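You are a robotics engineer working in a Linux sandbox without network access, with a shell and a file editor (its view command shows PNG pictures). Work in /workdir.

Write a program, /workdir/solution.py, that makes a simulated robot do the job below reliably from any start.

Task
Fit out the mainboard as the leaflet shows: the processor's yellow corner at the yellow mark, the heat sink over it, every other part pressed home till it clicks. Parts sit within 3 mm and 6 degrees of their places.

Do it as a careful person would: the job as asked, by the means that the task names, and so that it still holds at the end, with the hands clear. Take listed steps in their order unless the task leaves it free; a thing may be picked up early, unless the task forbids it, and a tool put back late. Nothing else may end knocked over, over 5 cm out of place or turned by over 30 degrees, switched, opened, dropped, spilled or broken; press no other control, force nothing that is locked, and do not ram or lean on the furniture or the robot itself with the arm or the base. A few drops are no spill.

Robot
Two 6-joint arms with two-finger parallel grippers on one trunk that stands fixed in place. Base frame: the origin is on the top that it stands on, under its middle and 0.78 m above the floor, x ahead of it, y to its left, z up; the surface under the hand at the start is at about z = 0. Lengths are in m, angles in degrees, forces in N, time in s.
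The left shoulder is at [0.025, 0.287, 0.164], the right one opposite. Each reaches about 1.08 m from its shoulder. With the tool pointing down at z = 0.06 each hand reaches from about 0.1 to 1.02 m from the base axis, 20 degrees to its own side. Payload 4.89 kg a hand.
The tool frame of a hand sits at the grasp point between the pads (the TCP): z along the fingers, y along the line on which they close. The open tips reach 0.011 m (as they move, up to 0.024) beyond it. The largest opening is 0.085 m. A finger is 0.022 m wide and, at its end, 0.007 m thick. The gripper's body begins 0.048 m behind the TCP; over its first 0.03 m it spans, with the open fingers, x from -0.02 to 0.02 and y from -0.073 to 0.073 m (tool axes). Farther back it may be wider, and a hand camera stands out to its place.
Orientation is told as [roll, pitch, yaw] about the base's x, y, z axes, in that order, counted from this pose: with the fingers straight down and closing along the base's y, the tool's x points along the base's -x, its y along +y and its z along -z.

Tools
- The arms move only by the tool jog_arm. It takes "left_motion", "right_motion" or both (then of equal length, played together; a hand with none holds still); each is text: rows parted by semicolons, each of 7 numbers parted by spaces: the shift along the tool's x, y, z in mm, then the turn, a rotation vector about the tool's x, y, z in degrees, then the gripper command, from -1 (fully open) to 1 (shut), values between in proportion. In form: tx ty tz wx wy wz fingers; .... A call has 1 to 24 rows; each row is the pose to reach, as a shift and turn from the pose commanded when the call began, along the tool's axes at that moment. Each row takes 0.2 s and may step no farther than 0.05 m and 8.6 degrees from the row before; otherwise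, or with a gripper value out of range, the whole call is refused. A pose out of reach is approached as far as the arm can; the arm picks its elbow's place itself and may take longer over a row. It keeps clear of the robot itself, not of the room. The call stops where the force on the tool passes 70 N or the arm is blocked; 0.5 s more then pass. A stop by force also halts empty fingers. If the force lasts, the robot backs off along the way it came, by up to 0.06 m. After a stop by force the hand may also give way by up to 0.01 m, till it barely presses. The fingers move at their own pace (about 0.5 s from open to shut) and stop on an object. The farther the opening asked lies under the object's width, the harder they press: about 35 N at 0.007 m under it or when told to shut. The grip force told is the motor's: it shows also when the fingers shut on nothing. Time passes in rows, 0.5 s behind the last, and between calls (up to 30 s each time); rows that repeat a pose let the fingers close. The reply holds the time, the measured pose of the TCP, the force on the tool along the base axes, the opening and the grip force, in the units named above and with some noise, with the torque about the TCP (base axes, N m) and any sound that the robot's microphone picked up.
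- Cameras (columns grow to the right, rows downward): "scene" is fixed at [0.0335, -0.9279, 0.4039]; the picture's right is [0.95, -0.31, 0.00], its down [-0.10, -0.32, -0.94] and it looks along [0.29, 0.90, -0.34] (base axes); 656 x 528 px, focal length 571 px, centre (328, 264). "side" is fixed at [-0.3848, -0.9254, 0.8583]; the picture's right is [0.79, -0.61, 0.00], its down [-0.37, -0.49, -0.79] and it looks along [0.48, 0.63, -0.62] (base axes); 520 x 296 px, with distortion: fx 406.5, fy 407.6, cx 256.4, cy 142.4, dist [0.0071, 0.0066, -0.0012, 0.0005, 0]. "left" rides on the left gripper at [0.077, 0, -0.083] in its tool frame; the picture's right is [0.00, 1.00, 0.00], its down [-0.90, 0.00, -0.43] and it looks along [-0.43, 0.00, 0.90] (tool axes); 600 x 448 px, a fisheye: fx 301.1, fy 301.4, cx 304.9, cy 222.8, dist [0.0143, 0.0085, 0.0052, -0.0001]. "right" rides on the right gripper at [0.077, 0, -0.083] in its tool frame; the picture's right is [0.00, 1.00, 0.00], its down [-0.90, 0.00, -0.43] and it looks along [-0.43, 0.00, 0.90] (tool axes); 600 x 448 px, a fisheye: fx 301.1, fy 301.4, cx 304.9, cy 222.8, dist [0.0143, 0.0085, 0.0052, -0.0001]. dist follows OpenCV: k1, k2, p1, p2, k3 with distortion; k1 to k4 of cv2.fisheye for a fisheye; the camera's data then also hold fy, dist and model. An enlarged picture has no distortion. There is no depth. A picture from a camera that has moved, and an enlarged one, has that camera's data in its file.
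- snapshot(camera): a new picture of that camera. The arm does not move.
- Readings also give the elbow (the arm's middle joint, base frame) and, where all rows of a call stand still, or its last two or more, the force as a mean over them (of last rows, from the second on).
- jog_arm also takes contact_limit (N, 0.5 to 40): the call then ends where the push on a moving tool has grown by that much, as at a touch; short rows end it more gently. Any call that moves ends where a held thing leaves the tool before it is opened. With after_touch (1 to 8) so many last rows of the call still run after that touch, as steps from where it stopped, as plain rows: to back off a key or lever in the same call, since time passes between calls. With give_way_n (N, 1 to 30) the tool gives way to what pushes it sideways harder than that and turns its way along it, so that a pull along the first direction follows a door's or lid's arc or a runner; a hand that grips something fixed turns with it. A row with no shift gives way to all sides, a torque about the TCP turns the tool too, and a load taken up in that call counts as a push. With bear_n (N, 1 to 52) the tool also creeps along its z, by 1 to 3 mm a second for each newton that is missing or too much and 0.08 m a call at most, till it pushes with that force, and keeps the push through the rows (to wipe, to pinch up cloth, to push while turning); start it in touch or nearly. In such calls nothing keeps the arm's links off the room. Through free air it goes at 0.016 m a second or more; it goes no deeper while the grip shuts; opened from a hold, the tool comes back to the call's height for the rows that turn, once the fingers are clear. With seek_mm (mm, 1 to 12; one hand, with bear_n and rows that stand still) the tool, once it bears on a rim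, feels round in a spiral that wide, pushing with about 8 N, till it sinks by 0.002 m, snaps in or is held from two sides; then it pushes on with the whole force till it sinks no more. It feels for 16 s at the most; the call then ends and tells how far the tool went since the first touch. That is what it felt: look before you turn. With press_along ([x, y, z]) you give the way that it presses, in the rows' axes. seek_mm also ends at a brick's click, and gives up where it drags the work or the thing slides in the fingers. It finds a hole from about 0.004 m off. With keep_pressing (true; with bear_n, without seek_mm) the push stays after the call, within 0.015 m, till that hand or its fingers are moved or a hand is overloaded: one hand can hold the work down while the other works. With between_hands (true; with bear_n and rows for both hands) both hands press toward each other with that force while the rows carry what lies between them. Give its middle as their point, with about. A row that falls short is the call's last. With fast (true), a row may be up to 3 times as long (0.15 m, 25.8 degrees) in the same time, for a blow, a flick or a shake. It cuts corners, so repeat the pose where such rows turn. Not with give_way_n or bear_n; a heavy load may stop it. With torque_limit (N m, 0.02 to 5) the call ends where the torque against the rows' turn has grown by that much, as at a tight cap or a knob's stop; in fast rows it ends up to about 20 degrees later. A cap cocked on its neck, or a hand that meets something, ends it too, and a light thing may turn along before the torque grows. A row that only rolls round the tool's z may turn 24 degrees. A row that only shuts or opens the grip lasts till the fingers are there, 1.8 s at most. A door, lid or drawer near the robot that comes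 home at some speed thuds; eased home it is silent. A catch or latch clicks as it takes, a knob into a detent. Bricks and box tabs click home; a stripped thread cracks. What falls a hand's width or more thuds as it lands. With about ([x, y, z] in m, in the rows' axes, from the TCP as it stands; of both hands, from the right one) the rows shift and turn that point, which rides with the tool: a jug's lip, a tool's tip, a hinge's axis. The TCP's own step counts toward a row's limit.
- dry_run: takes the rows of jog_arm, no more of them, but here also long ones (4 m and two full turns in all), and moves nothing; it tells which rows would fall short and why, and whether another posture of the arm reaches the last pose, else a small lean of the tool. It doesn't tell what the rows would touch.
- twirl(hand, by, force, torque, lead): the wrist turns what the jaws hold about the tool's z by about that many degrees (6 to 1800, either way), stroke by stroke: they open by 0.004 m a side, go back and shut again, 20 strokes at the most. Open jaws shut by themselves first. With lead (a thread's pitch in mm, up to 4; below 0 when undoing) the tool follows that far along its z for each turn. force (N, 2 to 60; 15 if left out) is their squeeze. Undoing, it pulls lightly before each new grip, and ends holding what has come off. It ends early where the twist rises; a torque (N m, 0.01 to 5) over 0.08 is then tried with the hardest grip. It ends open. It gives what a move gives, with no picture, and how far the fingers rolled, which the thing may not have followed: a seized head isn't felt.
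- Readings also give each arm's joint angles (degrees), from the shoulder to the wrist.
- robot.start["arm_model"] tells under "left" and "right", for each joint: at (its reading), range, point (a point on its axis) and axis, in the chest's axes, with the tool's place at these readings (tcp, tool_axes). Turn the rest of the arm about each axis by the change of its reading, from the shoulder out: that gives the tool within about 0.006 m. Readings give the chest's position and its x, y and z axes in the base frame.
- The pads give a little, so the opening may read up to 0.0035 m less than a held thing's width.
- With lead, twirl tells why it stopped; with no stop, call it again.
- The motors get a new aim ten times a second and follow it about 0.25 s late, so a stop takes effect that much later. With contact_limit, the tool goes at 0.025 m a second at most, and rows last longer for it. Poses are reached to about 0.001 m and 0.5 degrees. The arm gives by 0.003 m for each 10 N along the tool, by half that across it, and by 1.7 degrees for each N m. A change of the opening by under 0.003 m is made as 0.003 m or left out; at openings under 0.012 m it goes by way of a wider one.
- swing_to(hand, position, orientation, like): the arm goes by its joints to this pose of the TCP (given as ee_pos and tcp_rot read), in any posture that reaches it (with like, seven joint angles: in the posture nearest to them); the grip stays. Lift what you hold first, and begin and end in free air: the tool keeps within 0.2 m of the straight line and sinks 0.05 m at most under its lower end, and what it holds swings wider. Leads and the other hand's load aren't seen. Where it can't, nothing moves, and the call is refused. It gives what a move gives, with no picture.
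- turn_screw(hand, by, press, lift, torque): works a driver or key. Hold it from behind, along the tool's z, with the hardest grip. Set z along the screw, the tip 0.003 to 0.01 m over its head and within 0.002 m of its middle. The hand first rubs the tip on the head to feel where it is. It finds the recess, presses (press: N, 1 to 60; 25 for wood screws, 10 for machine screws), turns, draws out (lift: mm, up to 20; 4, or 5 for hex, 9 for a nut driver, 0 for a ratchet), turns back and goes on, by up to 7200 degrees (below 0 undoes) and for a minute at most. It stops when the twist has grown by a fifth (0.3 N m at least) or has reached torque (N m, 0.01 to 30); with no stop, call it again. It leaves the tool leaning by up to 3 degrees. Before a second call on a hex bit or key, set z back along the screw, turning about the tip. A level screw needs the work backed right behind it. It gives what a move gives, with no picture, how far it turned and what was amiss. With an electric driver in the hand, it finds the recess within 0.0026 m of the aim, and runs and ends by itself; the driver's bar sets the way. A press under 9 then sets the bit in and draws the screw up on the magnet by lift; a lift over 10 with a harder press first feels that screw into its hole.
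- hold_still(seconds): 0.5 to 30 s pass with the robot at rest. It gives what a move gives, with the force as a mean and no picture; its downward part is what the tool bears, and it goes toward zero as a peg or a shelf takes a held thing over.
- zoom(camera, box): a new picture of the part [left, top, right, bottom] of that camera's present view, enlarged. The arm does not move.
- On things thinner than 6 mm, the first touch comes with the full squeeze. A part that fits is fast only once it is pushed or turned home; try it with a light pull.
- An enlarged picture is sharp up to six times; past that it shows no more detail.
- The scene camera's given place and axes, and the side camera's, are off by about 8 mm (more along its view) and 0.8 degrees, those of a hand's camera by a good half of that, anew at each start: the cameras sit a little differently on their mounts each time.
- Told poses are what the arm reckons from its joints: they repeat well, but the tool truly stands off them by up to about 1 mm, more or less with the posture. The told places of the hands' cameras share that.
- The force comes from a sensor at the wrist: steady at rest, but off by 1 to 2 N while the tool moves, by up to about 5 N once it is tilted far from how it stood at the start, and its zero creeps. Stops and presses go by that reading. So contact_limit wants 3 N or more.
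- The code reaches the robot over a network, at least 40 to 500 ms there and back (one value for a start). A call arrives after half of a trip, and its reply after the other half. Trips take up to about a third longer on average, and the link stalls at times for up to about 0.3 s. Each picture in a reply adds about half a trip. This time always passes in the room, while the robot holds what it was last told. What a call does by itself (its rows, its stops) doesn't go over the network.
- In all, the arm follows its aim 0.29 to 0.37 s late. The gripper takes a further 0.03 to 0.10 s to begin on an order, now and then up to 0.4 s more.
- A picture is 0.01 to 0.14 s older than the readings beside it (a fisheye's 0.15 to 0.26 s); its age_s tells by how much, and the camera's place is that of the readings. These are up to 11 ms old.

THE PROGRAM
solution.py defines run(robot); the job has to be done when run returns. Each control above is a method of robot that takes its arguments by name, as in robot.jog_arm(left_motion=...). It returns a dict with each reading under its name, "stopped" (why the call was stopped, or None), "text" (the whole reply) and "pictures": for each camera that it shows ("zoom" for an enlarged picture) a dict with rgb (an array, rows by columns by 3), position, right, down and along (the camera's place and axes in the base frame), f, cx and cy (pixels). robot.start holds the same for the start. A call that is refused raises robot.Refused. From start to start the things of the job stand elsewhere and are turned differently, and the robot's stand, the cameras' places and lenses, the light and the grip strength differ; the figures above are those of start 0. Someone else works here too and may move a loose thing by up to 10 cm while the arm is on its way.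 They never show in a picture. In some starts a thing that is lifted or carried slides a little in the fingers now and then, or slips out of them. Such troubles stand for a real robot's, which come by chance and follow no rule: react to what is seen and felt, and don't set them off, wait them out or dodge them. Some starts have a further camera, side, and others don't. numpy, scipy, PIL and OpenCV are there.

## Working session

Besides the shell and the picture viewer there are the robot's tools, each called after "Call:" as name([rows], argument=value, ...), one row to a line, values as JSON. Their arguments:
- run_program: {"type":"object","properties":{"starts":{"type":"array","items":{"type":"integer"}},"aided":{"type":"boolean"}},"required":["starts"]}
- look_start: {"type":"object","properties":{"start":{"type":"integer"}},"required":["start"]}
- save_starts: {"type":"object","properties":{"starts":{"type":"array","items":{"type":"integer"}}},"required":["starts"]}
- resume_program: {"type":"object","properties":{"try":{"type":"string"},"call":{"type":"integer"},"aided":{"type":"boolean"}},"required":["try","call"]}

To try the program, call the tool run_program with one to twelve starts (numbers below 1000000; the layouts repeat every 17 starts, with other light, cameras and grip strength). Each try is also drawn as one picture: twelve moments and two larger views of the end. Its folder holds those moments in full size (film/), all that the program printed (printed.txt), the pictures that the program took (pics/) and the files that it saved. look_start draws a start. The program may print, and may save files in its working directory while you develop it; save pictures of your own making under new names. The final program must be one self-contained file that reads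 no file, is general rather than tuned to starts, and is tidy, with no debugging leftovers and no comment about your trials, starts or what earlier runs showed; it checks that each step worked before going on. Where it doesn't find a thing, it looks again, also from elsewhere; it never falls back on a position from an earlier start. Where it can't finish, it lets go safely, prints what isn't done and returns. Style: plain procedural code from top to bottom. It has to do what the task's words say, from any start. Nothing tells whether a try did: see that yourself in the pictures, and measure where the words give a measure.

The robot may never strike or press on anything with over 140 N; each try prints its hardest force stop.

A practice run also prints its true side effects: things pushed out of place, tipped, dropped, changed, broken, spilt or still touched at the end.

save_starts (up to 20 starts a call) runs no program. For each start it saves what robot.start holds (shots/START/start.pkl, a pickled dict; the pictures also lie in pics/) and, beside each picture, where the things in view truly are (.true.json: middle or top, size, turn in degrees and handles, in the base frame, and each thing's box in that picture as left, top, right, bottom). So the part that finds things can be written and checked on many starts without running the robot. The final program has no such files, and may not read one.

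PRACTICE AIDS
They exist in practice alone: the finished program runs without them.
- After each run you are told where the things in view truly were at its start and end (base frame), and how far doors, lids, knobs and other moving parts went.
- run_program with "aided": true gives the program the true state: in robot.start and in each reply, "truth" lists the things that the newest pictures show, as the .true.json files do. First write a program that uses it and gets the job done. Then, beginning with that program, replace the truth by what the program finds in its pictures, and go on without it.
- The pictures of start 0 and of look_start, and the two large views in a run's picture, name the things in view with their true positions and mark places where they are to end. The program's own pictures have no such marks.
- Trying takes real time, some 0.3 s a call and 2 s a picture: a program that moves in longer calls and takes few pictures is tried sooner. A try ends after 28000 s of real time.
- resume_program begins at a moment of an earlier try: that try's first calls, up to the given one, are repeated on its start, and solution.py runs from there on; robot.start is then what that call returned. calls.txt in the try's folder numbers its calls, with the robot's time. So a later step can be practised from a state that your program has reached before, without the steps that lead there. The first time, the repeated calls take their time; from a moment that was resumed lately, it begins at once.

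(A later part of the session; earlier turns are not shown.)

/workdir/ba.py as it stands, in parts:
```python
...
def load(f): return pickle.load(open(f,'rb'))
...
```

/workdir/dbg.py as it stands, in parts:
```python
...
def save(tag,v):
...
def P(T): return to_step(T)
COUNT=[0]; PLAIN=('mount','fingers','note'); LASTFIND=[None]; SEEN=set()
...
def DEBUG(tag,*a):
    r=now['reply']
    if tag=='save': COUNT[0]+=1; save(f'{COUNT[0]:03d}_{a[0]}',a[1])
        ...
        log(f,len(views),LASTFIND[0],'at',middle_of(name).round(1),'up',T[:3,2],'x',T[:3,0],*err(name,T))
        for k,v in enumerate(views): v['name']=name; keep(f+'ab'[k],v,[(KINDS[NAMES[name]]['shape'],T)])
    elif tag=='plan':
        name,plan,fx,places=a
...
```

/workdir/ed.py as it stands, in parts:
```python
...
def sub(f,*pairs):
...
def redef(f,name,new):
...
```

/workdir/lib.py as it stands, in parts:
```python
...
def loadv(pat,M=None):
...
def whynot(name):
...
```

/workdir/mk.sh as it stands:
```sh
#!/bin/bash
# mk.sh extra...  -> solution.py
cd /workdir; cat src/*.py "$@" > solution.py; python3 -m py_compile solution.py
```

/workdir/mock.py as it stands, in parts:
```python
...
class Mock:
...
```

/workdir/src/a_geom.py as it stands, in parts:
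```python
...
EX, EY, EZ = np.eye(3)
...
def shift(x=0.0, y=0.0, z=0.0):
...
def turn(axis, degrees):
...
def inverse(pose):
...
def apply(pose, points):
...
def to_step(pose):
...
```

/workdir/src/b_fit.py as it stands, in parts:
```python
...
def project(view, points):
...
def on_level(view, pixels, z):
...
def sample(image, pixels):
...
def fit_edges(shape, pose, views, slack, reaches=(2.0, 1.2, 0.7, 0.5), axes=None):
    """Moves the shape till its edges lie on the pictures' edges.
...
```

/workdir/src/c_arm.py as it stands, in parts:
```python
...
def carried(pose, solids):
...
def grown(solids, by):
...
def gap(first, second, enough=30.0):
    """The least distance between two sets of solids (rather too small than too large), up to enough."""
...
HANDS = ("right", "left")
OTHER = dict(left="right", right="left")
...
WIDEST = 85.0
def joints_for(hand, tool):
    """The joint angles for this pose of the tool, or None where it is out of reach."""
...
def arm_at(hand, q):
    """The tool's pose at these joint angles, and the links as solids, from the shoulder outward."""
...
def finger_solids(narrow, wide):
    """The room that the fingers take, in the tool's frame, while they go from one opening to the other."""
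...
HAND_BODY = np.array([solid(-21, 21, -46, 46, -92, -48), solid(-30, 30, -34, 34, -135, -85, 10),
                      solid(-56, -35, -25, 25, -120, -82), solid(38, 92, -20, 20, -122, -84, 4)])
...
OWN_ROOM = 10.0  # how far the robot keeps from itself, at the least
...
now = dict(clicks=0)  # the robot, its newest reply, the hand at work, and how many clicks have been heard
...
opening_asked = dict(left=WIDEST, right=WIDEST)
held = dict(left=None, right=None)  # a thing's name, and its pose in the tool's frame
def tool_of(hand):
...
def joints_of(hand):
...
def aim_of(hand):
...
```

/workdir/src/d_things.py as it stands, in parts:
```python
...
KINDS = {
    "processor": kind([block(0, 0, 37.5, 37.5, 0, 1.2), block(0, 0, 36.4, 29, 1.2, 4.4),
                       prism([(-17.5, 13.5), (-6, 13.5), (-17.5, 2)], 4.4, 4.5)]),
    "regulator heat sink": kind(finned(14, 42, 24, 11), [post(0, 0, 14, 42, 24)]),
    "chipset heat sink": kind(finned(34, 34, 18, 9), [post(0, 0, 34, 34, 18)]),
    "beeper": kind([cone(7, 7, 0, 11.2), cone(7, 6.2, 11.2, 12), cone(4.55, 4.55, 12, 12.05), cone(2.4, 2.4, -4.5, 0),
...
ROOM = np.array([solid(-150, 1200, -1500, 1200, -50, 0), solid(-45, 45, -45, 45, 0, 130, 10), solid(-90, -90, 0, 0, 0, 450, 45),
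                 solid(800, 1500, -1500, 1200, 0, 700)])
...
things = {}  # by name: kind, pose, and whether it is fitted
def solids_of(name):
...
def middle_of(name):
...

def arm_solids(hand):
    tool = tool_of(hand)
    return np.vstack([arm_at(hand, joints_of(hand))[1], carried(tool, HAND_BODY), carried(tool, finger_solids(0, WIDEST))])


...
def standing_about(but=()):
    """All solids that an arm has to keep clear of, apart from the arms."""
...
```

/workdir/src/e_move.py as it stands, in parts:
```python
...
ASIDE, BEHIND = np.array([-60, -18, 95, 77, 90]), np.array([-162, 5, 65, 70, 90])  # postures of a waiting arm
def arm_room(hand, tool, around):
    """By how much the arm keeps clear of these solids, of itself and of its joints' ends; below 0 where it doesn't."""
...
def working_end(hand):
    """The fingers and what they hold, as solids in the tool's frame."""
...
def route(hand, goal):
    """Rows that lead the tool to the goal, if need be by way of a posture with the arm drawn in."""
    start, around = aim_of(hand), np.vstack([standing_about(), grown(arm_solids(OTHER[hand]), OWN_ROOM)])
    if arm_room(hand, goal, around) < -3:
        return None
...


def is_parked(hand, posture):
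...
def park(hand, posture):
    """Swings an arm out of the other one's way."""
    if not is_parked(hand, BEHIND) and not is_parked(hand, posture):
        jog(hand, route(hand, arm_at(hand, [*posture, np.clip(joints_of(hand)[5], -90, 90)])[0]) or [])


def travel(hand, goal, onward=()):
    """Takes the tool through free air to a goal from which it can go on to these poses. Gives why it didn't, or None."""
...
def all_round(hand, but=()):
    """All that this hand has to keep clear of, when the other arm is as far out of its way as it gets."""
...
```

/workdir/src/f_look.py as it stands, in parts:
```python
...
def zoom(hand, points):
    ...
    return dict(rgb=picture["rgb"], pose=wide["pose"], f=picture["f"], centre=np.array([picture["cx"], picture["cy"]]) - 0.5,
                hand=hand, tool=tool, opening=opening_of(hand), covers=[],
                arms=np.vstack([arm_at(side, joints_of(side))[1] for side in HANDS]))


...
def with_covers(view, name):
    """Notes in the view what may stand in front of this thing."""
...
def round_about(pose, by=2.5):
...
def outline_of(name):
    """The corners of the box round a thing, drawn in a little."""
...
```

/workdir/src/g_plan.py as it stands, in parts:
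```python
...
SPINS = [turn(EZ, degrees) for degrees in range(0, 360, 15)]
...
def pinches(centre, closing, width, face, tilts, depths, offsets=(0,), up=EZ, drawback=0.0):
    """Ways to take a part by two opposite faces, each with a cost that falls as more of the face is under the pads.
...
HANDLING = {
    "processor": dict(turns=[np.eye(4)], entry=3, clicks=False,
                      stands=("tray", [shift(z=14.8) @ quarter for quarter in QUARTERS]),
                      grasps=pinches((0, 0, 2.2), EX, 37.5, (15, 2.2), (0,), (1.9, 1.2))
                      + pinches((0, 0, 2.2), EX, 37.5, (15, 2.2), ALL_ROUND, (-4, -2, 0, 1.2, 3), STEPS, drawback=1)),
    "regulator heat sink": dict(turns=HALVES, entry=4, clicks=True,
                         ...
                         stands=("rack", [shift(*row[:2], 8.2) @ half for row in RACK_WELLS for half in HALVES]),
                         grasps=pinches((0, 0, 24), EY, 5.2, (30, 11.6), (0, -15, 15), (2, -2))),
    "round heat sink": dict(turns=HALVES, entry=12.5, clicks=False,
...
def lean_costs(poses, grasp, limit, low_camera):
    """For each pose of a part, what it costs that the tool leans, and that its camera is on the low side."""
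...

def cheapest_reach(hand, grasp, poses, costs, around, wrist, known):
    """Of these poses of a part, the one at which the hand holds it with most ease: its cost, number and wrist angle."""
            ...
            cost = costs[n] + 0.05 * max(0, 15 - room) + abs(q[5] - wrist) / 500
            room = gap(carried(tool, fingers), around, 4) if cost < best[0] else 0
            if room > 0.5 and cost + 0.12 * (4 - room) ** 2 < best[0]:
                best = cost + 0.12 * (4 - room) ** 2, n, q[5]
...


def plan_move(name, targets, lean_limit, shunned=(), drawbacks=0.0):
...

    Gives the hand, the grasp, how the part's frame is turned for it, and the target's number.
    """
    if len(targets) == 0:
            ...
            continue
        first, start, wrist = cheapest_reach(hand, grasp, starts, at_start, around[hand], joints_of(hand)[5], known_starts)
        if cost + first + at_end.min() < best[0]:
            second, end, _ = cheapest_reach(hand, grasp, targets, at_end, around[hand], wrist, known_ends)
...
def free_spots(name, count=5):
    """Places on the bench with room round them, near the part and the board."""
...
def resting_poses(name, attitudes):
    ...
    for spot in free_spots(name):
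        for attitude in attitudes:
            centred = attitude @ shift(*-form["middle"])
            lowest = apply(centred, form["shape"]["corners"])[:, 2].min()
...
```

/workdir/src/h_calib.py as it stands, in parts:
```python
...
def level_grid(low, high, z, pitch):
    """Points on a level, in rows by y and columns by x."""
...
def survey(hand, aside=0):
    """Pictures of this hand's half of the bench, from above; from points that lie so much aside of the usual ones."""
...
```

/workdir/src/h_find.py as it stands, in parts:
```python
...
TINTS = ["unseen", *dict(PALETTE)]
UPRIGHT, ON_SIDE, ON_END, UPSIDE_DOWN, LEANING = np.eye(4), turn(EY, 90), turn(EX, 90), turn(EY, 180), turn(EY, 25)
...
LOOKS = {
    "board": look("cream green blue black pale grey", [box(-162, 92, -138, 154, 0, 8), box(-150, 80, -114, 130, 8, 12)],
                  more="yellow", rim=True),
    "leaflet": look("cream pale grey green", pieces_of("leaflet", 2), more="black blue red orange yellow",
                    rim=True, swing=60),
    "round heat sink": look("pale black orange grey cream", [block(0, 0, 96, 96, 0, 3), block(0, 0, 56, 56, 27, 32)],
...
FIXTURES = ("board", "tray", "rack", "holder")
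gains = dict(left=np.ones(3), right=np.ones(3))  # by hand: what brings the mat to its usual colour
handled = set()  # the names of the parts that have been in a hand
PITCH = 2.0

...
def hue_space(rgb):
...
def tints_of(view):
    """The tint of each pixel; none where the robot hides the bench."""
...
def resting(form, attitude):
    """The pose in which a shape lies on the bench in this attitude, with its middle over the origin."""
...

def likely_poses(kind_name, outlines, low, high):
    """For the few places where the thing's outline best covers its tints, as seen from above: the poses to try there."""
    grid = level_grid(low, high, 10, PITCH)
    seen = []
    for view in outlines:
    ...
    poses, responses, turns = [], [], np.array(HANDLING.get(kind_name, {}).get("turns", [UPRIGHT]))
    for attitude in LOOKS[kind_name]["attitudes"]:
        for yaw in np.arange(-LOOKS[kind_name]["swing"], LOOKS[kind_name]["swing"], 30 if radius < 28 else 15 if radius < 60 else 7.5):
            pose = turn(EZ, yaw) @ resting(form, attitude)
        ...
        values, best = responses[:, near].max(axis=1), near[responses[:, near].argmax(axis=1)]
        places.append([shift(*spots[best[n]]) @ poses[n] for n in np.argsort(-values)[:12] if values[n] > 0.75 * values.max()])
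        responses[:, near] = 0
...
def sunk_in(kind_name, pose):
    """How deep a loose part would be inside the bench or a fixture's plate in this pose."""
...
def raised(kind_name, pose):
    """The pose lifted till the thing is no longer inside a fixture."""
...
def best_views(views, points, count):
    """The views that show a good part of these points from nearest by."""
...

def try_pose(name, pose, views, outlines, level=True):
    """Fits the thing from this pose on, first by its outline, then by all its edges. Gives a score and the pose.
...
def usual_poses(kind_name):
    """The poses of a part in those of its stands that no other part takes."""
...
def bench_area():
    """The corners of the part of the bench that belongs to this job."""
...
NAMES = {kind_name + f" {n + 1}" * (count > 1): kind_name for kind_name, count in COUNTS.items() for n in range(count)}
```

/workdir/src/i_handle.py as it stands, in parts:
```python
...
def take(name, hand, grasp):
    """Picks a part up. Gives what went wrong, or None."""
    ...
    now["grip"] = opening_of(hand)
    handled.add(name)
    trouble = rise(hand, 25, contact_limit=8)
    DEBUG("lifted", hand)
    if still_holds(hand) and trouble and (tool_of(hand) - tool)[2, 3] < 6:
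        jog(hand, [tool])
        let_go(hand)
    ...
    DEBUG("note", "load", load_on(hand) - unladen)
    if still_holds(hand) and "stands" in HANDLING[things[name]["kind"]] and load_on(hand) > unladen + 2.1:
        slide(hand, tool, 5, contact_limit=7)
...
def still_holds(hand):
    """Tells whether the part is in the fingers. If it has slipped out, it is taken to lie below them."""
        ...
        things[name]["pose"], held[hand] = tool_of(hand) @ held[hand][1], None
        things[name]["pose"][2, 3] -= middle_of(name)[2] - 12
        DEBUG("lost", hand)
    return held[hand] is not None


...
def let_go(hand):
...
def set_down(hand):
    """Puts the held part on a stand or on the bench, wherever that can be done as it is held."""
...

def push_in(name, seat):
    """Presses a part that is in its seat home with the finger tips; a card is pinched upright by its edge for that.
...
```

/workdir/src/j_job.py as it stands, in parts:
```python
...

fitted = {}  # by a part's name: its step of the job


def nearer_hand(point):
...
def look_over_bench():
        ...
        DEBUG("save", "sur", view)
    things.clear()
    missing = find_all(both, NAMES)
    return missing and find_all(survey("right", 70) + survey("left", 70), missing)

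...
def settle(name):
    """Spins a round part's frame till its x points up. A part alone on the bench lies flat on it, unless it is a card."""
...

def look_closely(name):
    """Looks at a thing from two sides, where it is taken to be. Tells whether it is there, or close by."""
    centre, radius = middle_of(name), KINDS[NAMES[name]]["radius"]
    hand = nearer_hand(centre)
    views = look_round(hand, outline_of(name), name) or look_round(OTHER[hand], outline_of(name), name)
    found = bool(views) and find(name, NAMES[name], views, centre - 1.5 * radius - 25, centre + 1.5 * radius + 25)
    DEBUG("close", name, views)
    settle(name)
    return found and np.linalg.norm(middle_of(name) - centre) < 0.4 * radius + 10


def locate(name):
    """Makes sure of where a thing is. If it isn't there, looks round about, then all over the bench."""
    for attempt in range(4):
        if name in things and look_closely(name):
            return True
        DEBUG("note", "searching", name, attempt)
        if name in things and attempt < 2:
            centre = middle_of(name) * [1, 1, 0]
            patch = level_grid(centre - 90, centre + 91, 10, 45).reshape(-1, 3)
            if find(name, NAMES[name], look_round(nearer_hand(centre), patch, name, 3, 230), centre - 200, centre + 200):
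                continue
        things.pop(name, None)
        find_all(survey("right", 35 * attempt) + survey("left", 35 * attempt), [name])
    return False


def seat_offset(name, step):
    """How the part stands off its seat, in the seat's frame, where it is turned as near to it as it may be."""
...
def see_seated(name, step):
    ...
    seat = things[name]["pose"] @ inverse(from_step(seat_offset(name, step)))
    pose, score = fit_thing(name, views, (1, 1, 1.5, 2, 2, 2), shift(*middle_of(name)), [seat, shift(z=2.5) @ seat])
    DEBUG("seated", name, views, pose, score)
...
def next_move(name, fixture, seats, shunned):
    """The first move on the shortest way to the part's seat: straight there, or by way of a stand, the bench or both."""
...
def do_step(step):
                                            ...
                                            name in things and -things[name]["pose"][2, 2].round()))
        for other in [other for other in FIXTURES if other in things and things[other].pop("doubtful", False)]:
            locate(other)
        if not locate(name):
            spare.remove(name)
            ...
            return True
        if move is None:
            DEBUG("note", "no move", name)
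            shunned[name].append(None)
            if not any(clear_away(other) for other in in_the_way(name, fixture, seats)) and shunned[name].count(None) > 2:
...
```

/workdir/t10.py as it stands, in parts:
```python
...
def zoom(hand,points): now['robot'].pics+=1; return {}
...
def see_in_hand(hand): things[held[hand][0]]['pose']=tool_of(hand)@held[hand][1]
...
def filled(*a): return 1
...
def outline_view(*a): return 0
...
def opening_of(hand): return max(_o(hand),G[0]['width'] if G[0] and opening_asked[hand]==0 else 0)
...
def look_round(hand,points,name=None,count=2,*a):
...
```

View /workdir/v/t.png

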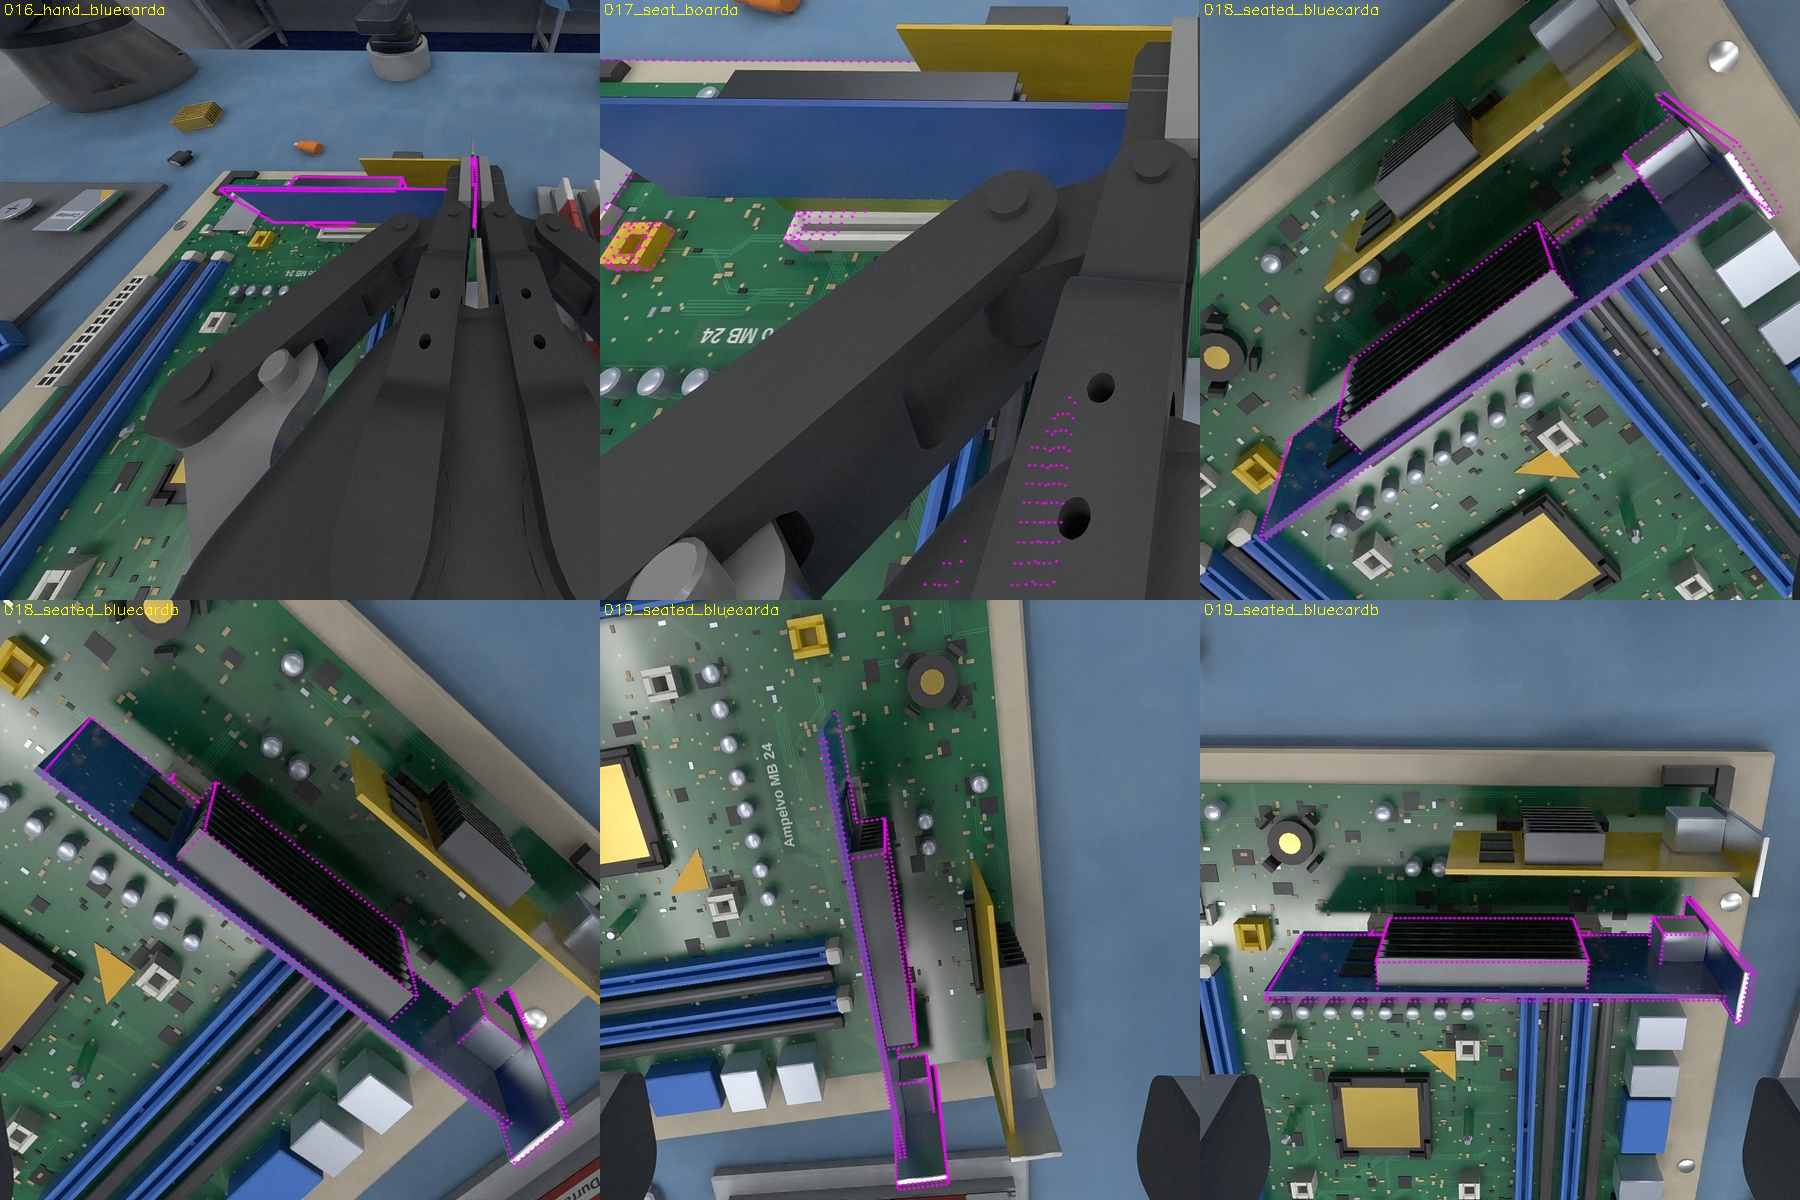

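```bash
cd /workdir && cat > q6.py <<'E'
exec(open('lib.py').read()); exec(open('mock.py').read())
v=loadv('runs/020_start7/009*a.pkl')[0]; things.update(v['things'])
now.update(robot=Mock(pickle.load(open('shots/7/start.pkl','rb'))),hand='left'); now['reply']=now['robot'].start
whynot('blue card'); print(P(things['leaflet']['pose']))
n='blue card'; T=things[n]['pose']
for g in HANDLING[n]['grasps']:
    if g['way'][0]==2 or g['way'][1] in (90,100,110,120) and g['cost']<5.3:
        if gap(carried(g["pose"], finger_solids(g["width"] + 2, g["width"] + 6)), KINDS[n]['solids'], 1) < 0.9: continue
        tool=T@g['pose']
        if tool[2,2]>0: continue
        f=carried(tool,finger_solids(g['width'],g['width']+4))
        print(g['way'],round(g['cost'],2),tool[:3,3].round(0),{k:round(float(x),1) for k in things if k!=n and (x:=gap(f,solids_of(k),4))<4},'floor %.1f'%gap(f,ROOM[:1]),[round(float(arm_room(h,tool,all_round(h,[n]))),0) for h in HANDS])
E
python3 q6.py | head -70; python3 grid.py v/t.png 2 600 runs/020_start7/009*.jpg
```

```text
blue card [515.  83.  11.] up [ 0.99  0.07 -0.13] z [ 0.99 -0.05 -0.13] lowest 0.6 {'board': 0.9, 'leaflet': 8.0}
    right [(-0.3, 18, (1, 110, 1), 0), (-0.9, 18, (1, 110, 1), 0), (-1.3, 2, (1, 100, 1), 0)] ways ok []
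    left [(-0.3, 18, (1, 110, 1), 0), (-0.9, 18, (1, 110, 1), 0), (-1.3, 2, (1, 100, 1), 0)] ways ok []
[553.91   2.12   0.66  -0.     0.     0.07]
(1, 90, 0) 4.89 [550.  10.  35.] {'leaflet': -0.1} floor 9.6 [-45.0, -45.0]
(1, 90, 1) 4.89 [550.  10.  35.] {'leaflet': -0.1} floor 9.6 [-17.0, -17.0]
(1, 90, 0) 5.01 [551.  10.  35.] {'leaflet': -1.1} floor 9.5 [-44.0, -44.0]
(1, 90, 1) 5.01 [551.  10.  35.] {'leaflet': -1.1} floor 9.5 [-18.0, -18.0]
(1, 90, 0) 5.15 [552.  10.  35.] {'leaflet': -2.0} floor 9.4 [-43.0, -43.0]
(1, 90, 1) 5.15 [552.  10.  35.] {'leaflet': -2.0} floor 9.4 [-19.0, -19.0]
(1, 90, 0) 4.79 [550.  10.  34.] {'leaflet': -0.4} floor 8.6 [-45.0, -45.0]
(1, 90, 1) 4.79 [550.  10.  34.] {'leaflet': -0.4} floor 8.6 [-17.0, -17.0]
(1, 90, 0) 4.91 [551.  10.  34.] {'leaflet': -1.4} floor 8.5 [-44.0, -44.0]
(1, 90, 1) 4.91 [551.  10.  34.] {'leaflet': -1.4} floor 8.5 [-18.0, -18.0]
(1, 90, 0) 5.05 [552.   9.  34.] {'leaflet': -2.3} floor 8.4 [-43.0, -43.0]
(1, 90, 1) 5.05 [552.   9.  34.] {'leaflet': -2.3} floor 8.4 [-19.0, -19.0]
(1, 90, 0) 5.21 [553.   9.  34.] {'leaflet': -3.3} floor 8.2 [-42.0, -42.0]
(1, 90, 1) 5.21 [553.   9.  34.] {'leaflet': -3.3} floor 8.2 [-20.0, -20.0]
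(1, 90, 0) 4.72 [550.  10.  33.] {'leaflet': -0.7} floor 7.6 [-44.0, -44.0]
(1, 90, 1) 4.72 [550.  10.  33.] {'leaflet': -0.7} floor 7.6 [-18.0, -18.0]
(1, 90, 0) 4.83 [551.   9.  33.] {'leaflet': -1.7} floor 7.5 [-44.0, -44.0]
(1, 90, 1) 4.83 [551.   9.  33.] {'leaflet': -1.7} floor 7.5 [-19.0, -19.0]
(1, 90, 0) 4.96 [552.   9.  33.] {'leaflet': -2.6} floor 7.4 [-43.0, -43.0]
(1, 90, 1) 4.96 [552.   9.  33.] {'leaflet': -2.6} floor 7.4 [-20.0, -20.0]
(1, 90, 0) 5.11 [553.   9.  33.] {'leaflet': -3.6} floor 7.3 [-42.0, -42.0]
(1, 90, 1) 5.11 [553.   9.  33.] {'leaflet': -3.6} floor 7.3 [-21.0, -21.0]
(1, 90, 0) 4.65 [550.   9.  32.] {'leaflet': -1.0} floor 6.6 [-44.0, -44.0]
(1, 90, 1) 4.65 [550.   9.  32.] {'leaflet': -1.0} floor 6.6 [-18.0, -18.0]
(1, 90, 0) 4.76 [551.   9.  32.] {'leaflet': -2.0} floor 6.5 [-43.0, -43.0]
(1, 90, 1) 4.76 [551.   9.  32.] {'leaflet': -2.0} floor 6.5 [-19.0, -19.0]
(1, 90, 0) 4.89 [552.   9.  32.] {'leaflet': -2.9} floor 6.4 [-42.0, -42.0]
(1, 90, 1) 4.89 [552.   9.  32.] {'leaflet': -2.9} floor 6.4 [-20.0, -20.0]
(1, 90, 0) 5.04 [553.   9.  32.] {'leaflet': -3.9} floor 6.3 [-41.0, -41.0]
(1, 90, 1) 5.04 [553.   9.  32.] {'leaflet': -3.9} floor 6.3 [-21.0, -21.0]
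(1, 90, 0) 4.59 [549.   9.  31.] {'leaflet': -1.3} floor 5.7 [-44.0, -44.0]
(1, 90, 1) 4.59 [549.   9.  31.] {'leaflet': -1.3} floor 5.7 [-18.0, -18.0]
(1, 90, 0) 4.7 [550.   9.  31.] {'leaflet': -2.3} floor 5.5 [-43.0, -43.0]
(1, 90, 1) 4.7 [550.   9.  31.] {'leaflet': -2.3} floor 5.5 [-19.0, -19.0]
(1, 90, 0) 4.82 [551.   9.  31.] {'leaflet': -3.2} floor 5.4 [-42.0, -42.0]
(1, 90, 1) 4.82 [551.   9.  31.] {'leaflet': -3.2} floor 5.4 [-20.0, -20.0]
(1, 90, 0) 4.97 [552.   9.  31.] {'leaflet': -4.2} floor 5.3 [-41.0, -41.0]
(1, 90, 1) 4.97 [552.   9.  31.] {'leaflet': -4.2} floor 5.3 [-21.0, -21.0]
(1, 90, 0) 4.54 [549.   9.  30.] {'leaflet': -1.6} floor 4.7 [-44.0, -44.0]
(1, 90, 1) 4.54 [549.   9.  30.] {'leaflet': -1.6} floor 4.7 [-19.0, -19.0]
(1, 90, 0) 4.65 [550.   9.  30.] {'leaflet': -2.6} floor 4.5 [-43.0, -43.0]
(1, 90, 1) 4.65 [550.   9.  30.] {'leaflet': -2.6} floor 4.5 [-20.0, -20.0]
(1, 90, 0) 4.76 [551.   9.  30.] {'leaflet': -3.5} floor 4.4 [-42.0, -42.0]
(1, 90, 1) 4.76 [551.   9.  30.] {'leaflet': -3.5} floor 4.4 [-21.0, -21.0]
(1, 90, 0) 4.9 [552.   9.  30.] {'leaflet': -4.5} floor 4.3 [-41.0, -41.0]
(1, 90, 1) 4.9 [552.   9.  30.] {'leaflet': -4.5} floor 4.3 [-21.0, -21.0]
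(1, 90, 0) 4.49 [549.   9.  29.] {'leaflet': -1.9} floor 3.7 [-43.0, -43.0]
(1, 90, 1) 4.49 [549.   9.  29.] {'leaflet': -1.9} floor 3.7 [-19.0, -19.0]
(1, 90, 0) 4.6 [550.   9.  29.] {'leaflet': -2.9} floor 3.6 [-42.0, -42.0]
(1, 90, 1) 4.6 [550.   9.  29.] {'leaflet': -2.9} floor 3.6 [-20.0, -20.0]
(1, 90, 0) 4.71 [551.   9.  29.] {'leaflet': -3.8} floor 3.4 [-41.0, -41.0]
(1, 90, 1) 4.71 [551.   9.  29.] {'leaflet': -3.8} floor 3.4 [-21.0, -21.0]
(1, 90, 0) 4.85 [552.   9.  29.] {'leaflet': -4.8} floor 3.3 [-40.0, -40.0]
(1, 90, 1) 4.85 [552.   9.  29.] {'leaflet': -4.8} floor 3.3 [-22.0, -22.0]
(1, 90, 0) 4.45 [549.   9.  28.] {'leaflet': -2.2} floor 2.7 [-43.0, -43.0]
(1, 90, 1) 4.45 [549.   9.  28.] {'leaflet': -2.2} floor 2.7 [-19.0, -19.0]
(1, 90, 0) 4.55 [550.   9.  28.] {'leaflet': -3.2} floor 2.6 [-42.0, -42.0]
(1, 90, 1) 4.55 [550.   9.  28.] {'leaflet': -3.2} floor 2.6 [-20.0, -20.0]
(1, 90, 0) 4.66 [551.   9.  28.] {'leaflet': -4.1} floor 2.4 [-41.0, -41.0]
(1, 90, 1) 4.66 [551.   9.  28.] {'leaflet': -4.1} floor 2.4 [-21.0, -21.0]
(1, 90, 0) 4.79 [552.   9.  28.] {'leaflet': -5.1} floor 2.3 [-40.0, -40.0]
(1, 90, 1) 4.79 [552.   9.  28.] {'leaflet': -5.1} floor 2.3 [-22.0, -22.0]
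(1, 100, 0) 5.1 [548.  10.  37.] {'leaflet': -0.8} floor 11.6 [-32.0, -32.0]
(1, 100, 1) 5.1 [548.  10.  37.] {'leaflet': -0.8} floor 11.6 [2.0, 2.0]
(1, 100, 0) 5.26 [549.  10.  37.] {'leaflet': -1.6} floor 11.7 [-33.0, -33.0]
(1, 100, 1) 5.26 [549.  10.  37.] {'leaflet': -1.6} floor 11.7 [1.0, 1.0]Exception ignored on flushing sys.stdout:
BrokenPipeError: [Errno 32] Broken pipe
```

```bash
cd /workdir && cat > e6.py <<'E'
from ed import *
# --- fitting
redef('f_look','fit_thing','''
def fit_thing(name, views, slack, axes, starts=(), favour=0.65, reaches=(2.0, 1.2, 0.7, 0.5)):
    """Fits a thing to these views, from its known pose on and, with less favour, from these others.

    Gives the best pose and its score.
    """
    shape, views = KINDS[things[name]["kind"]]["shape"], [with_covers(view, name) for view in views]
    fits = [fit_edges(shape, start, views, slack, reaches, axes) for start in (things[name]["pose"], *starts)]
    return fits[np.argmax([score * (favour if number else 1) for number, (_, score) in enumerate(fits)])]
''')
sub('f_look','hand=hand, tool=tool, opening=opening_of(hand), covers=[],','hand=hand, tool=tool, opening=opening_of(hand), subject=points, covers=[],')
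sub('j_job','[seat, shift(z=2.5) @ seat])','[seat, shift(z=2.5) @ seat], 1)')
sub('i_handle','unladen + 2.1','unladen + 2.8')
# --- tight places
sub('g_plan','def cheapest_reach(hand, grasp, poses, costs, around, wrist, known):','def cheapest_reach(hand, grasp, poses, costs, around, wrist, known, finger_room=0.5):',
'''            room = gap(carried(tool, fingers), around, 4) if cost < best[0] else 0
            if room > 0.5 and''','''            room = gap(carried(tool, fingers), around, 4) if cost < best[0] else -99
            if room > finger_room and''',
'''        first, start, wrist = cheapest_reach(hand, grasp, starts, at_start, around[hand], joints_of(hand)[5], known_starts)
''','''        first, start, wrist = cheapest_reach(hand, grasp, starts, at_start, around[hand], joints_of(hand)[5], known_starts,
                                             0.5 - min(2, shunned.count(None)))
''',
'''    Gives the hand, the grasp, how the part's frame is turned for it, and the target's number.
''','''    shunned lists what has failed: hands, hands with ways to grasp, and None for each time that no plan was found;
    then the fingers may brush other things. Gives the hand, the grasp, how the part's frame is turned for it,
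    and the target's number.
''',
'''grasps=pinches((0, 0, 24), EY, 5.2, (30, 11.6), (0, -15, 15), (2, -2))),''','''grasps=pinches((0, 0, 24), EY, 5.2, (55, 11.6), (0, -15, 15), (2, -2), (0, -20, 20, -40, 40))
                         + [grasp for x in (-52, 0, 52) for grasp in
                            pinches((x, 0, 17.8), EZ, 35.6, (14, 2.6), (0, 180), (1.9, 1.3, 5), up=EY, drawback=1)]),''')
# --- finding
sub('h_find','''def likely_poses(kind_name, outlines, low, high):
    """For the few places where the thing's outline best covers its tints, as seen from above: the poses to try there."""
    grid = level_grid(low, high, 10, PITCH)
''','''def likely_poses(kind_name, outlines, low, high, floor, attitudes):
    """For the few places at this height where the thing's outline best covers its tints: the poses to try there."""
    grid = level_grid(low, high, floor + 10, PITCH)
''','for attitude in LOOKS[kind_name]["attitudes"]:\n        for yaw','for attitude in attitudes:\n        for yaw',
'[shift(*spots[best[n]]) @ poses[n]','[shift(*spots[best[n]], floor) @ poses[n]')
redef('h_find','try_pose','''
def try_pose(name, pose, views, outlines, level=True, rough=True):
    """Fits the thing from this pose on: if that is rough, first by its outline; then by all its edges.

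    With level, it keeps its height and doesn't tilt. Gives a score and the pose.
    """
    kind_name = things[name]["kind"]
    form, size = LOOKS[kind_name]["shape"], max(1.0, KINDS[kind_name]["radius"] / 45)
    centre, count = apply(pose, KINDS[kind_name]["middle"]), 5 if size < 2 else 10
    views, outlines = (best_views(some, apply(pose, form["points"]), count) for some in (views, outlines))
    if not views:
        return 0.0, pose
    free = np.array([1, 1, not level, not level, not level, 1])
    pose, covered = fit_edges(form, pose, outlines, rough * free * [4, 4, 2, 5, 5, 10],
                              (6 * size, 4 * size, 3 * size, 2 * size, 2) if rough else (2,), shift(*centre))
    grain = max(0.5, 1.2 * np.linalg.norm(views[-1]["pose"][:3, 3] - centre) / views[-1]["f"])
    pose, score = fit_edges(KINDS[kind_name]["shape"], pose, views, free * [1, 1, 1, 2, 2, 2], (1.5 * size, 1.2, grain), shift(*centre))
    likely = 1 if level else np.interp(sunk_in(kind_name, pose), (2, 10), (0.9, 0.6))
    return (score + 0.5 * covered) * min(1.0, filled(kind_name, pose, outlines) / 0.45) * likely, pose
''')
redef('h_find','find','''
def find(name, kind_name, views, low, high, least=0.45, fallen=False):
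    """Looks for a thing in this part of the bench, and notes where it is. Tells whether it was found.

    What has fallen may lie on top of other things, and aslant.
    """
    before, loose = things.get(name), kind_name in HANDLING
    things[name] = dict(kind=kind_name, pose=shift(z=-1000))
    views = [with_covers(view, name) for view in views]
    outlines = [outline_view(view, name) for view in views]
    tried = [(1.3 * score, pose) for score, pose in (try_pose(name, start, views, outlines) for pose in usual_poses(kind_name)
                                                     for start in [pose] + round_about(pose) * bool(before))]
    sure = max([0.0] + [score for score, _ in tried]) > 0.9
    tried += [try_pose(name, before["pose"], views, outlines, not loose, rough) if before else (0.0, UPRIGHT) for rough in (True, False)]
    for floor in [] if sure else [0, 14, 30, 50] if fallen else [0]:
        for number, poses in enumerate(likely_poses(kind_name, outlines, low, high, floor, LOOKS[kind_name]["attitudes"])):
            if number + floor == 0 or max(score for score, _ in tried) < 0.7:
                tried += [try_pose(name, raised(kind_name, pose), views, outlines, level)
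                          for pose in poses for level in {not floor, not loose}]
    for _, pose in sorted(tried, key=lambda entry: -entry[0])[:3 * (fallen and not sure)]:
        centre = shift(*apply(pose, KINDS[kind_name]["middle"]))
        tried += [try_pose(name, centre @ turn(spin[:3, 0], tilt) @ inverse(centre) @ pose, views, outlines, False)
                  for spin in SPINS[::3] for tilt in (20, 45)]
    score, things[name]["pose"] = max(tried, key=lambda entry: entry[0])
    DEBUG("find", name, tried)
    if score < least:
        del things[name]
        things.update({name: before} if before else {})
    return score >= least


def changes_since(firsts):
    """Takes these pictures again. In the new ones, what looks as it did before counts as bare mat."""
    views = []
    for first in sorted(firsts, key=lambda view: view["hand"] != now["hand"]):
        opening_asked[first["hand"]] = WIDEST
        if travel(first["hand"], first["tool"]) is None:
            view = zoom(first["hand"], first["subject"])
            pixels = level_grid((0, 0), view["rgb"].shape[1::-1], 0, 1)[..., :2]
            before = sample(first["rgb"], project(first, on_level(view, pixels, 12)))
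            change = hue_space(cv2.GaussianBlur(view["rgb"], (0, 0), 1.2)) - hue_space(cv2.GaussianBlur(before, (0, 0), 1.2))
            changed = np.linalg.norm(change - np.median(change, axis=(0, 1)), axis=2) > 0.12
            changed = cv2.morphologyEx(changed.astype(np.uint8), cv2.MORPH_OPEN, np.ones((3, 3)))
            changed = cv2.morphologyEx(changed, cv2.MORPH_CLOSE, np.ones((7, 7)))
            tints_of(view)[(changed == 0) & (tints_of(view) > 0)] = TINTS.index("mat")
            DEBUG("change", view, before, changed)
            views.append(view)
    return views
''')
sub('h_find','likely_poses(kind_name, outlines, low, high, floor, LOOKS[kind_name]["attitudes"])','likely_poses(kind_name, outlines, low, high, floor)',
'low, high, floor, attitudes):','low, high, floor):','for attitude in attitudes:\n        for yaw','for attitude in LOOKS[kind_name]["attitudes"]:\n        for yaw')
sub('j_job','''fitted = {}  # by a part's name: its step of the job
''','''fitted = {}  # by a part's name: its step of the job
first_views = []  # the bench as it was at the start
''','''    things.clear()
''','''    things.clear()
    first_views.extend(both)
''')
redef('j_job','look_closely','''
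def look_closely(name):
    """Looks at a thing from two sides, where it is taken to be. Tells whether it is there, or close by."""
    centre, radius = middle_of(name), KINDS[NAMES[name]]["radius"]
    hand = nearer_hand(centre)
    views = look_round(hand, outline_of(name), name) or look_round(OTHER[hand], outline_of(name), name)
    found = bool(views) and find(name, NAMES[name], views, centre - 1.5 * radius - 25, centre + 1.5 * radius + 25,
                                 fallen=name in dropped)
    DEBUG("close", name, views)
    settle(name)
    return found and np.linalg.norm(middle_of(name) - centre) < 0.4 * radius + 10


def search(name, attempt):
    """Looks for a thing that isn't where it was, in another way at each attempt. Tells whether it was found."""
    DEBUG("note", "searching", name, attempt)
    if attempt >= 2:
        views = changes_since(first_views) if attempt == 2 else survey("right", 70) + survey("left", 70)
        return find(name, NAMES[name], views, *bench_area(), fallen=name in dropped)
    if name not in things:
        return False
    centre = middle_of(name) * [1, 1, 0]
    patch = level_grid(centre - 90, centre + 91, 10, 45).reshape(-1, 3)
    views = look_round(nearer_hand(centre), patch, name, 3, 230) if attempt else changes_since(best_views(first_views, patch, 4))
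    found = find(name, NAMES[name], views, centre - 200, centre + 200, fallen=name in dropped)
    DEBUG("close", name, views)
    return found
''')
redef('j_job','locate','''
def locate(name):
    """Makes sure of where a thing is. If it isn't there, looks round about, then all over the bench."""
    if name in things and not things[name].get("doubtful") and look_closely(name):
        return True
    return any(search(name, attempt) and (look_closely(name) or look_closely(name)) for attempt in range(4))
''')
sub('j_job','''        for other in [other for other in FIXTURES if other in things and things[other].pop("doubtful", False)]:
            locate(other)
''','''        for other in [other for other in FIXTURES if other in things and things[other].pop("doubtful", False)]:
            locate(other)
''','''        if move is None:
            DEBUG("note", "no move", name)
''','''        if move is None and kind_name == "memory stick" and hand_over(name):
            continue
        if move is None:
            DEBUG("note", "no move", name)
''')
sub('h_find','''handled = set()  # the names of the parts that have been in a hand
''','''handled, dropped = set(), set()  # the names of the parts that have been in a hand, and that have left it unawares
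''')
sub('i_handle','''        things[name]["pose"][2, 3] -= middle_of(name)[2] - 12
''','''        things[name]["pose"][2, 3] -= middle_of(name)[2] - 12
        things[name]["doubtful"] = True
        dropped.add(name)
''','''    handled.add(name)
''','''    handled.add(name)
    if held[OTHER[hand]]:
        let_go(OTHER[hand])
        park(OTHER[hand], ASIDE)
''','''def push_in(name, seat):''','''def hand_over(name):
    """Stands up a part that lies flat: one hand holds it out by its edges, the other takes it to its stand.

    Tells whether a way to do that was found.
    """
    plan = plan_hand_over(name)
    if plan is None:
        return False
    giver, grasp, meeting, offers = plan
    DEBUG("note", "HAND OVER", giver, grasp["way"], to_step(meeting), len(offers))
    if take(name, giver, grasp) is None and travel(giver, meeting @ grasp["pose"]) is None and still_holds(giver):
        see_in_hand(giver)
        now["hand"] = OTHER[giver]
        for offer in offers[:4]:
            if held[giver]:
                trouble = take(name, OTHER[giver], offer)
                DEBUG("note", "offer", offer["way"], trouble)
    for hand in HANDS:
        if still_holds(hand):
            set_down(hand)
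    return True


def push_in(name, seat):''')
sub('e_move','if not is_parked(hand, BEHIND) and not is_parked(hand, posture):','if not (held[hand] or is_parked(hand, BEHIND) or is_parked(hand, posture)):')
sub('d_things','''def arm_solids(hand):
    tool = tool_of(hand)
    return np.vstack([arm_at(hand, joints_of(hand))[1], carried(tool, HAND_BODY), carried(tool, finger_solids(0, WIDEST))])
''','''def arm_solids(hand, q, opening):
    tool, links = arm_at(hand, q)
    return np.vstack([links, carried(tool, HAND_BODY), carried(tool, finger_solids(0, opening))])
''')
sub('e_move','''    start, around = aim_of(hand), np.vstack([standing_about(), grown(arm_solids(OTHER[hand]), OWN_ROOM)])
''','''    other = arm_solids(OTHER[hand], joints_of(OTHER[hand]), opening_of(OTHER[hand]))
    start, around = aim_of(hand), np.vstack([standing_about(), grown(other, OWN_ROOM)])
''')
open('src/g_plan.py','a').write('''

def plan_hand_over(name):
    """A hand and a grasp by which to hold a part out, the part's pose then, and the other hand's grasps; or None."""
    grasps, pose = HANDLING[things[name]["kind"]]["grasps"], things[name]["pose"][None]
    meetings = [shift(*spot[:2], z) @ spin @ turn(EX, roll) for z in (110, 170) for spot in [*free_spots(name), middle_of("board")]
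                for roll in (45, -45, 20, -20) for spin in SPINS[::3]]
    best = (0, None)
    for giver in HANDS:
        around = all_round(giver, [name])
        for grasp in [grasp for grasp in grasps if grasp["width"] > 20 and abs(grasp["pose"][0, 3]) > 20]:
            cost = cheapest_reach(giver, grasp, pose, lean_costs(pose, grasp, 62, 0), around, 0, {})[0] + grasp["cost"]
            for meeting in meetings if cost < 20 else []:
                tool = meeting @ grasp["pose"]
                if tool[2, 2] < -0.2 and arm_room(giver, tool, around) > 20:
                    arm = np.vstack([around, grown(arm_solids(giver, joints_for(giver, tool), grasp["width"]), OWN_ROOM)])
                    offers = [offer for offer in grasps if offer["way"][:2] == (1, 0) and abs(offer["pose"][0, 3] - grasp["pose"][0, 3]) > 65
                              and all(arm_room(OTHER[giver], meeting @ offer["pose"] @ shift(z=-back), arm) > 15 for back in (0, 45))]
                    if offers:
                        best = max(best, (20 - cost, (giver, grasp, meeting, sorted(offers, key=lambda offer: offer["cost"]))), key=lambda entry: entry[0])
                        break
    return best[1]
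''')
sub('dbg.py',"    elif tag=='plan':","""    elif tag=='change':
        v,before,ch=a; COUNT[0]+=1; save(f'{COUNT[0]:03d}_change',v); cv2.imwrite(f'{COUNT[0]:03d}_changeb.jpg',np.hstack([v['rgb'][:,:,::-1]//(2-ch[:,:,None]),before[:,:,::-1]]))
    elif tag=='plan':""","f+'ab'[k],v,[(KINDS[NAMES[name]]","f+'abcdef'[k],v,[(KINDS[NAMES[name]]")
E
python3 e6.py && ./mk.sh dbg.py && echo ok; grep -n "arm_solids" src/*.py *.py | grep -v solution | cut -c1-120
```

```text
ok
src/d_things.py:132:def arm_solids(hand, q, opening):
src/e_move.py:91:    other = arm_solids(OTHER[hand], joints_of(OTHER[hand]), opening_of(OTHER[hand]))
src/g_plan.py:224:                    arm = np.vstack([around, grown(arm_solids(giver, joints_for(giver, tool), grasp["w
e6.py:203:sub('d_things','''def arm_solids(hand):
e6.py:206:''','''def arm_solids(hand, q, opening):
e6.py:210:sub('e_move','''    start, around = aim_of(hand), np.vstack([standing_about(), grown(arm_solids(OTHER[hand]), 
e6.py:211:''','''    other = arm_solids(OTHER[hand], joints_of(OTHER[hand]), opening_of(OTHER[hand]))
e6.py:229:                    arm = np.vstack([around, grown(arm_solids(giver, joints_for(giver, tool), grasp["width"]),
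p1.py:9:        start=aim_of(hand); other=arm_solids('left'); n=0
t10.py:32:        ar=np.vstack([standing_about(),arm_solids(OTHER[hand])]); st=aim_of(hand)
x1.py:8:    other=arm_solids('right'); t0=time.time()
```

```bash
cd /workdir && cat > e6.py <<'E'
from ed import *
redef('d_things','arm_solids','''
def arm_solids(hand, q, working_end):
    tool, links = arm_at(hand, q)
    return np.vstack([links, carried(tool, HAND_BODY), carried(tool, working_end)])
''')
sub('e_move','opening_of(OTHER[hand]))','working_end(OTHER[hand]))')
redef('g_plan','plan_hand_over','''
def offers_at(meeting, giver, grasp, grasps, around):
    """The grasps by which the other hand can take a part that is held out in this pose, the best first."""
    tool = meeting @ grasp["pose"]
    if tool[2, 2] > -0.2 or arm_room(giver, tool, around) < 20:
        return []
    arm = arm_solids(giver, joints_for(giver, tool), finger_solids(grasp["width"], grasp["width"]))
    around = np.vstack([around, grown(arm, OWN_ROOM)])
    return [offer for offer in sorted(grasps, key=lambda offer: offer["cost"])
            if offer["way"][:2] == (1, 0) and abs((offer["pose"] - grasp["pose"])[0, 3]) > 65
            and all(arm_room(OTHER[giver], meeting @ offer["pose"] @ shift(z=-back), around) > 15 for back in (0, 45))]


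def plan_hand_over(name):
    """A hand and a grasp by which to hold a part out, the part's pose then, and the other hand's grasps; or None."""
    grasps, pose = HANDLING[things[name]["kind"]]["grasps"], things[name]["pose"][None]
    around = standing_about([name])
    meetings = [shift(*spot[:2], z) @ spin @ turn(EX, roll) for z in (110, 170) for spot in [*free_spots(name), middle_of("board")]
                for roll in (45, -45, 20, -20) for spin in SPINS[::3]]
    takings = [(grasp["cost"] + cheapest_reach(hand, grasp, pose, lean_costs(pose, grasp, 62, 0), around, 0, {})[0], hand, grasp)
               for hand in HANDS for grasp in grasps if grasp["width"] > 20 and abs(grasp["pose"][0, 3]) > 20]
    for cost, giver, grasp in sorted(takings, key=lambda taking: taking[0]):
        for meeting in meetings if cost < np.inf else []:
            offers = offers_at(meeting, giver, grasp, grasps, around)
            if offers:
                return giver, grasp, meeting, offers
    return None
''')
E
python3 e6.py && cat > q6.py <<'E'
exec(open('lib.py').read()); exec(open('mock.py').read())
rng=np.random.default_rng(0)
things.update(pickle.load(open('runs/013_start1/things.pk','rb')))
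now.update(robot=Mock(pickle.load(open('shots/1/start.pkl','rb'))),hand='left'); now['reply']=now['robot'].start
n='memory stick 1'
for k in range(10):
    while 1:
        T=shift(rng.uniform(150,550),rng.uniform(-100,450))@turn(EZ,rng.uniform(0,360))@resting(KINDS['memory stick']['shape'],(ON_END,inverse(ON_END))[k%2])
        things[n]['pose']=T
        if gap(solids_of(n),standing_about([n])[1:])>12: break
    t=time.time(); m=next_move(n,'board',shift(-5,66,14.3)[None],[]); t1=time.time(); p=plan_hand_over(n)
    print(middle_of(n).round(0),m and m[1],'%.1f %.1f'%(t1-t,time.time()-t1),p and (p[0],p[1]['way'],p[1]['pose'][:3,3].round(0),P(p[2]).round(0),[(o['way'],o['pose'][:3,3].round(0).tolist()) for o in p[3][:3]]))
E
python3 q6.py
```

```text
[521. 432.   3.] None 1.9 1.5 None
[166. 303.   3.] None 1.7 1.1 None
[161. 296.   3.] None 0.2 0.7 None
[154. 101.   3.] None 0.2 1.4 None
[179. 175.   3.] None 1.7 1.7 None
[187. 218.   3.] None 1.2 0.7 None
[201. 299.   3.] None 1.7 0.7 None
[180. 203.   3.] None 1.1 0.7 None
[155. 166.   3.] None 3.3 1.4 None
[539. 394.   3.] None 2.4 1.6 None
```

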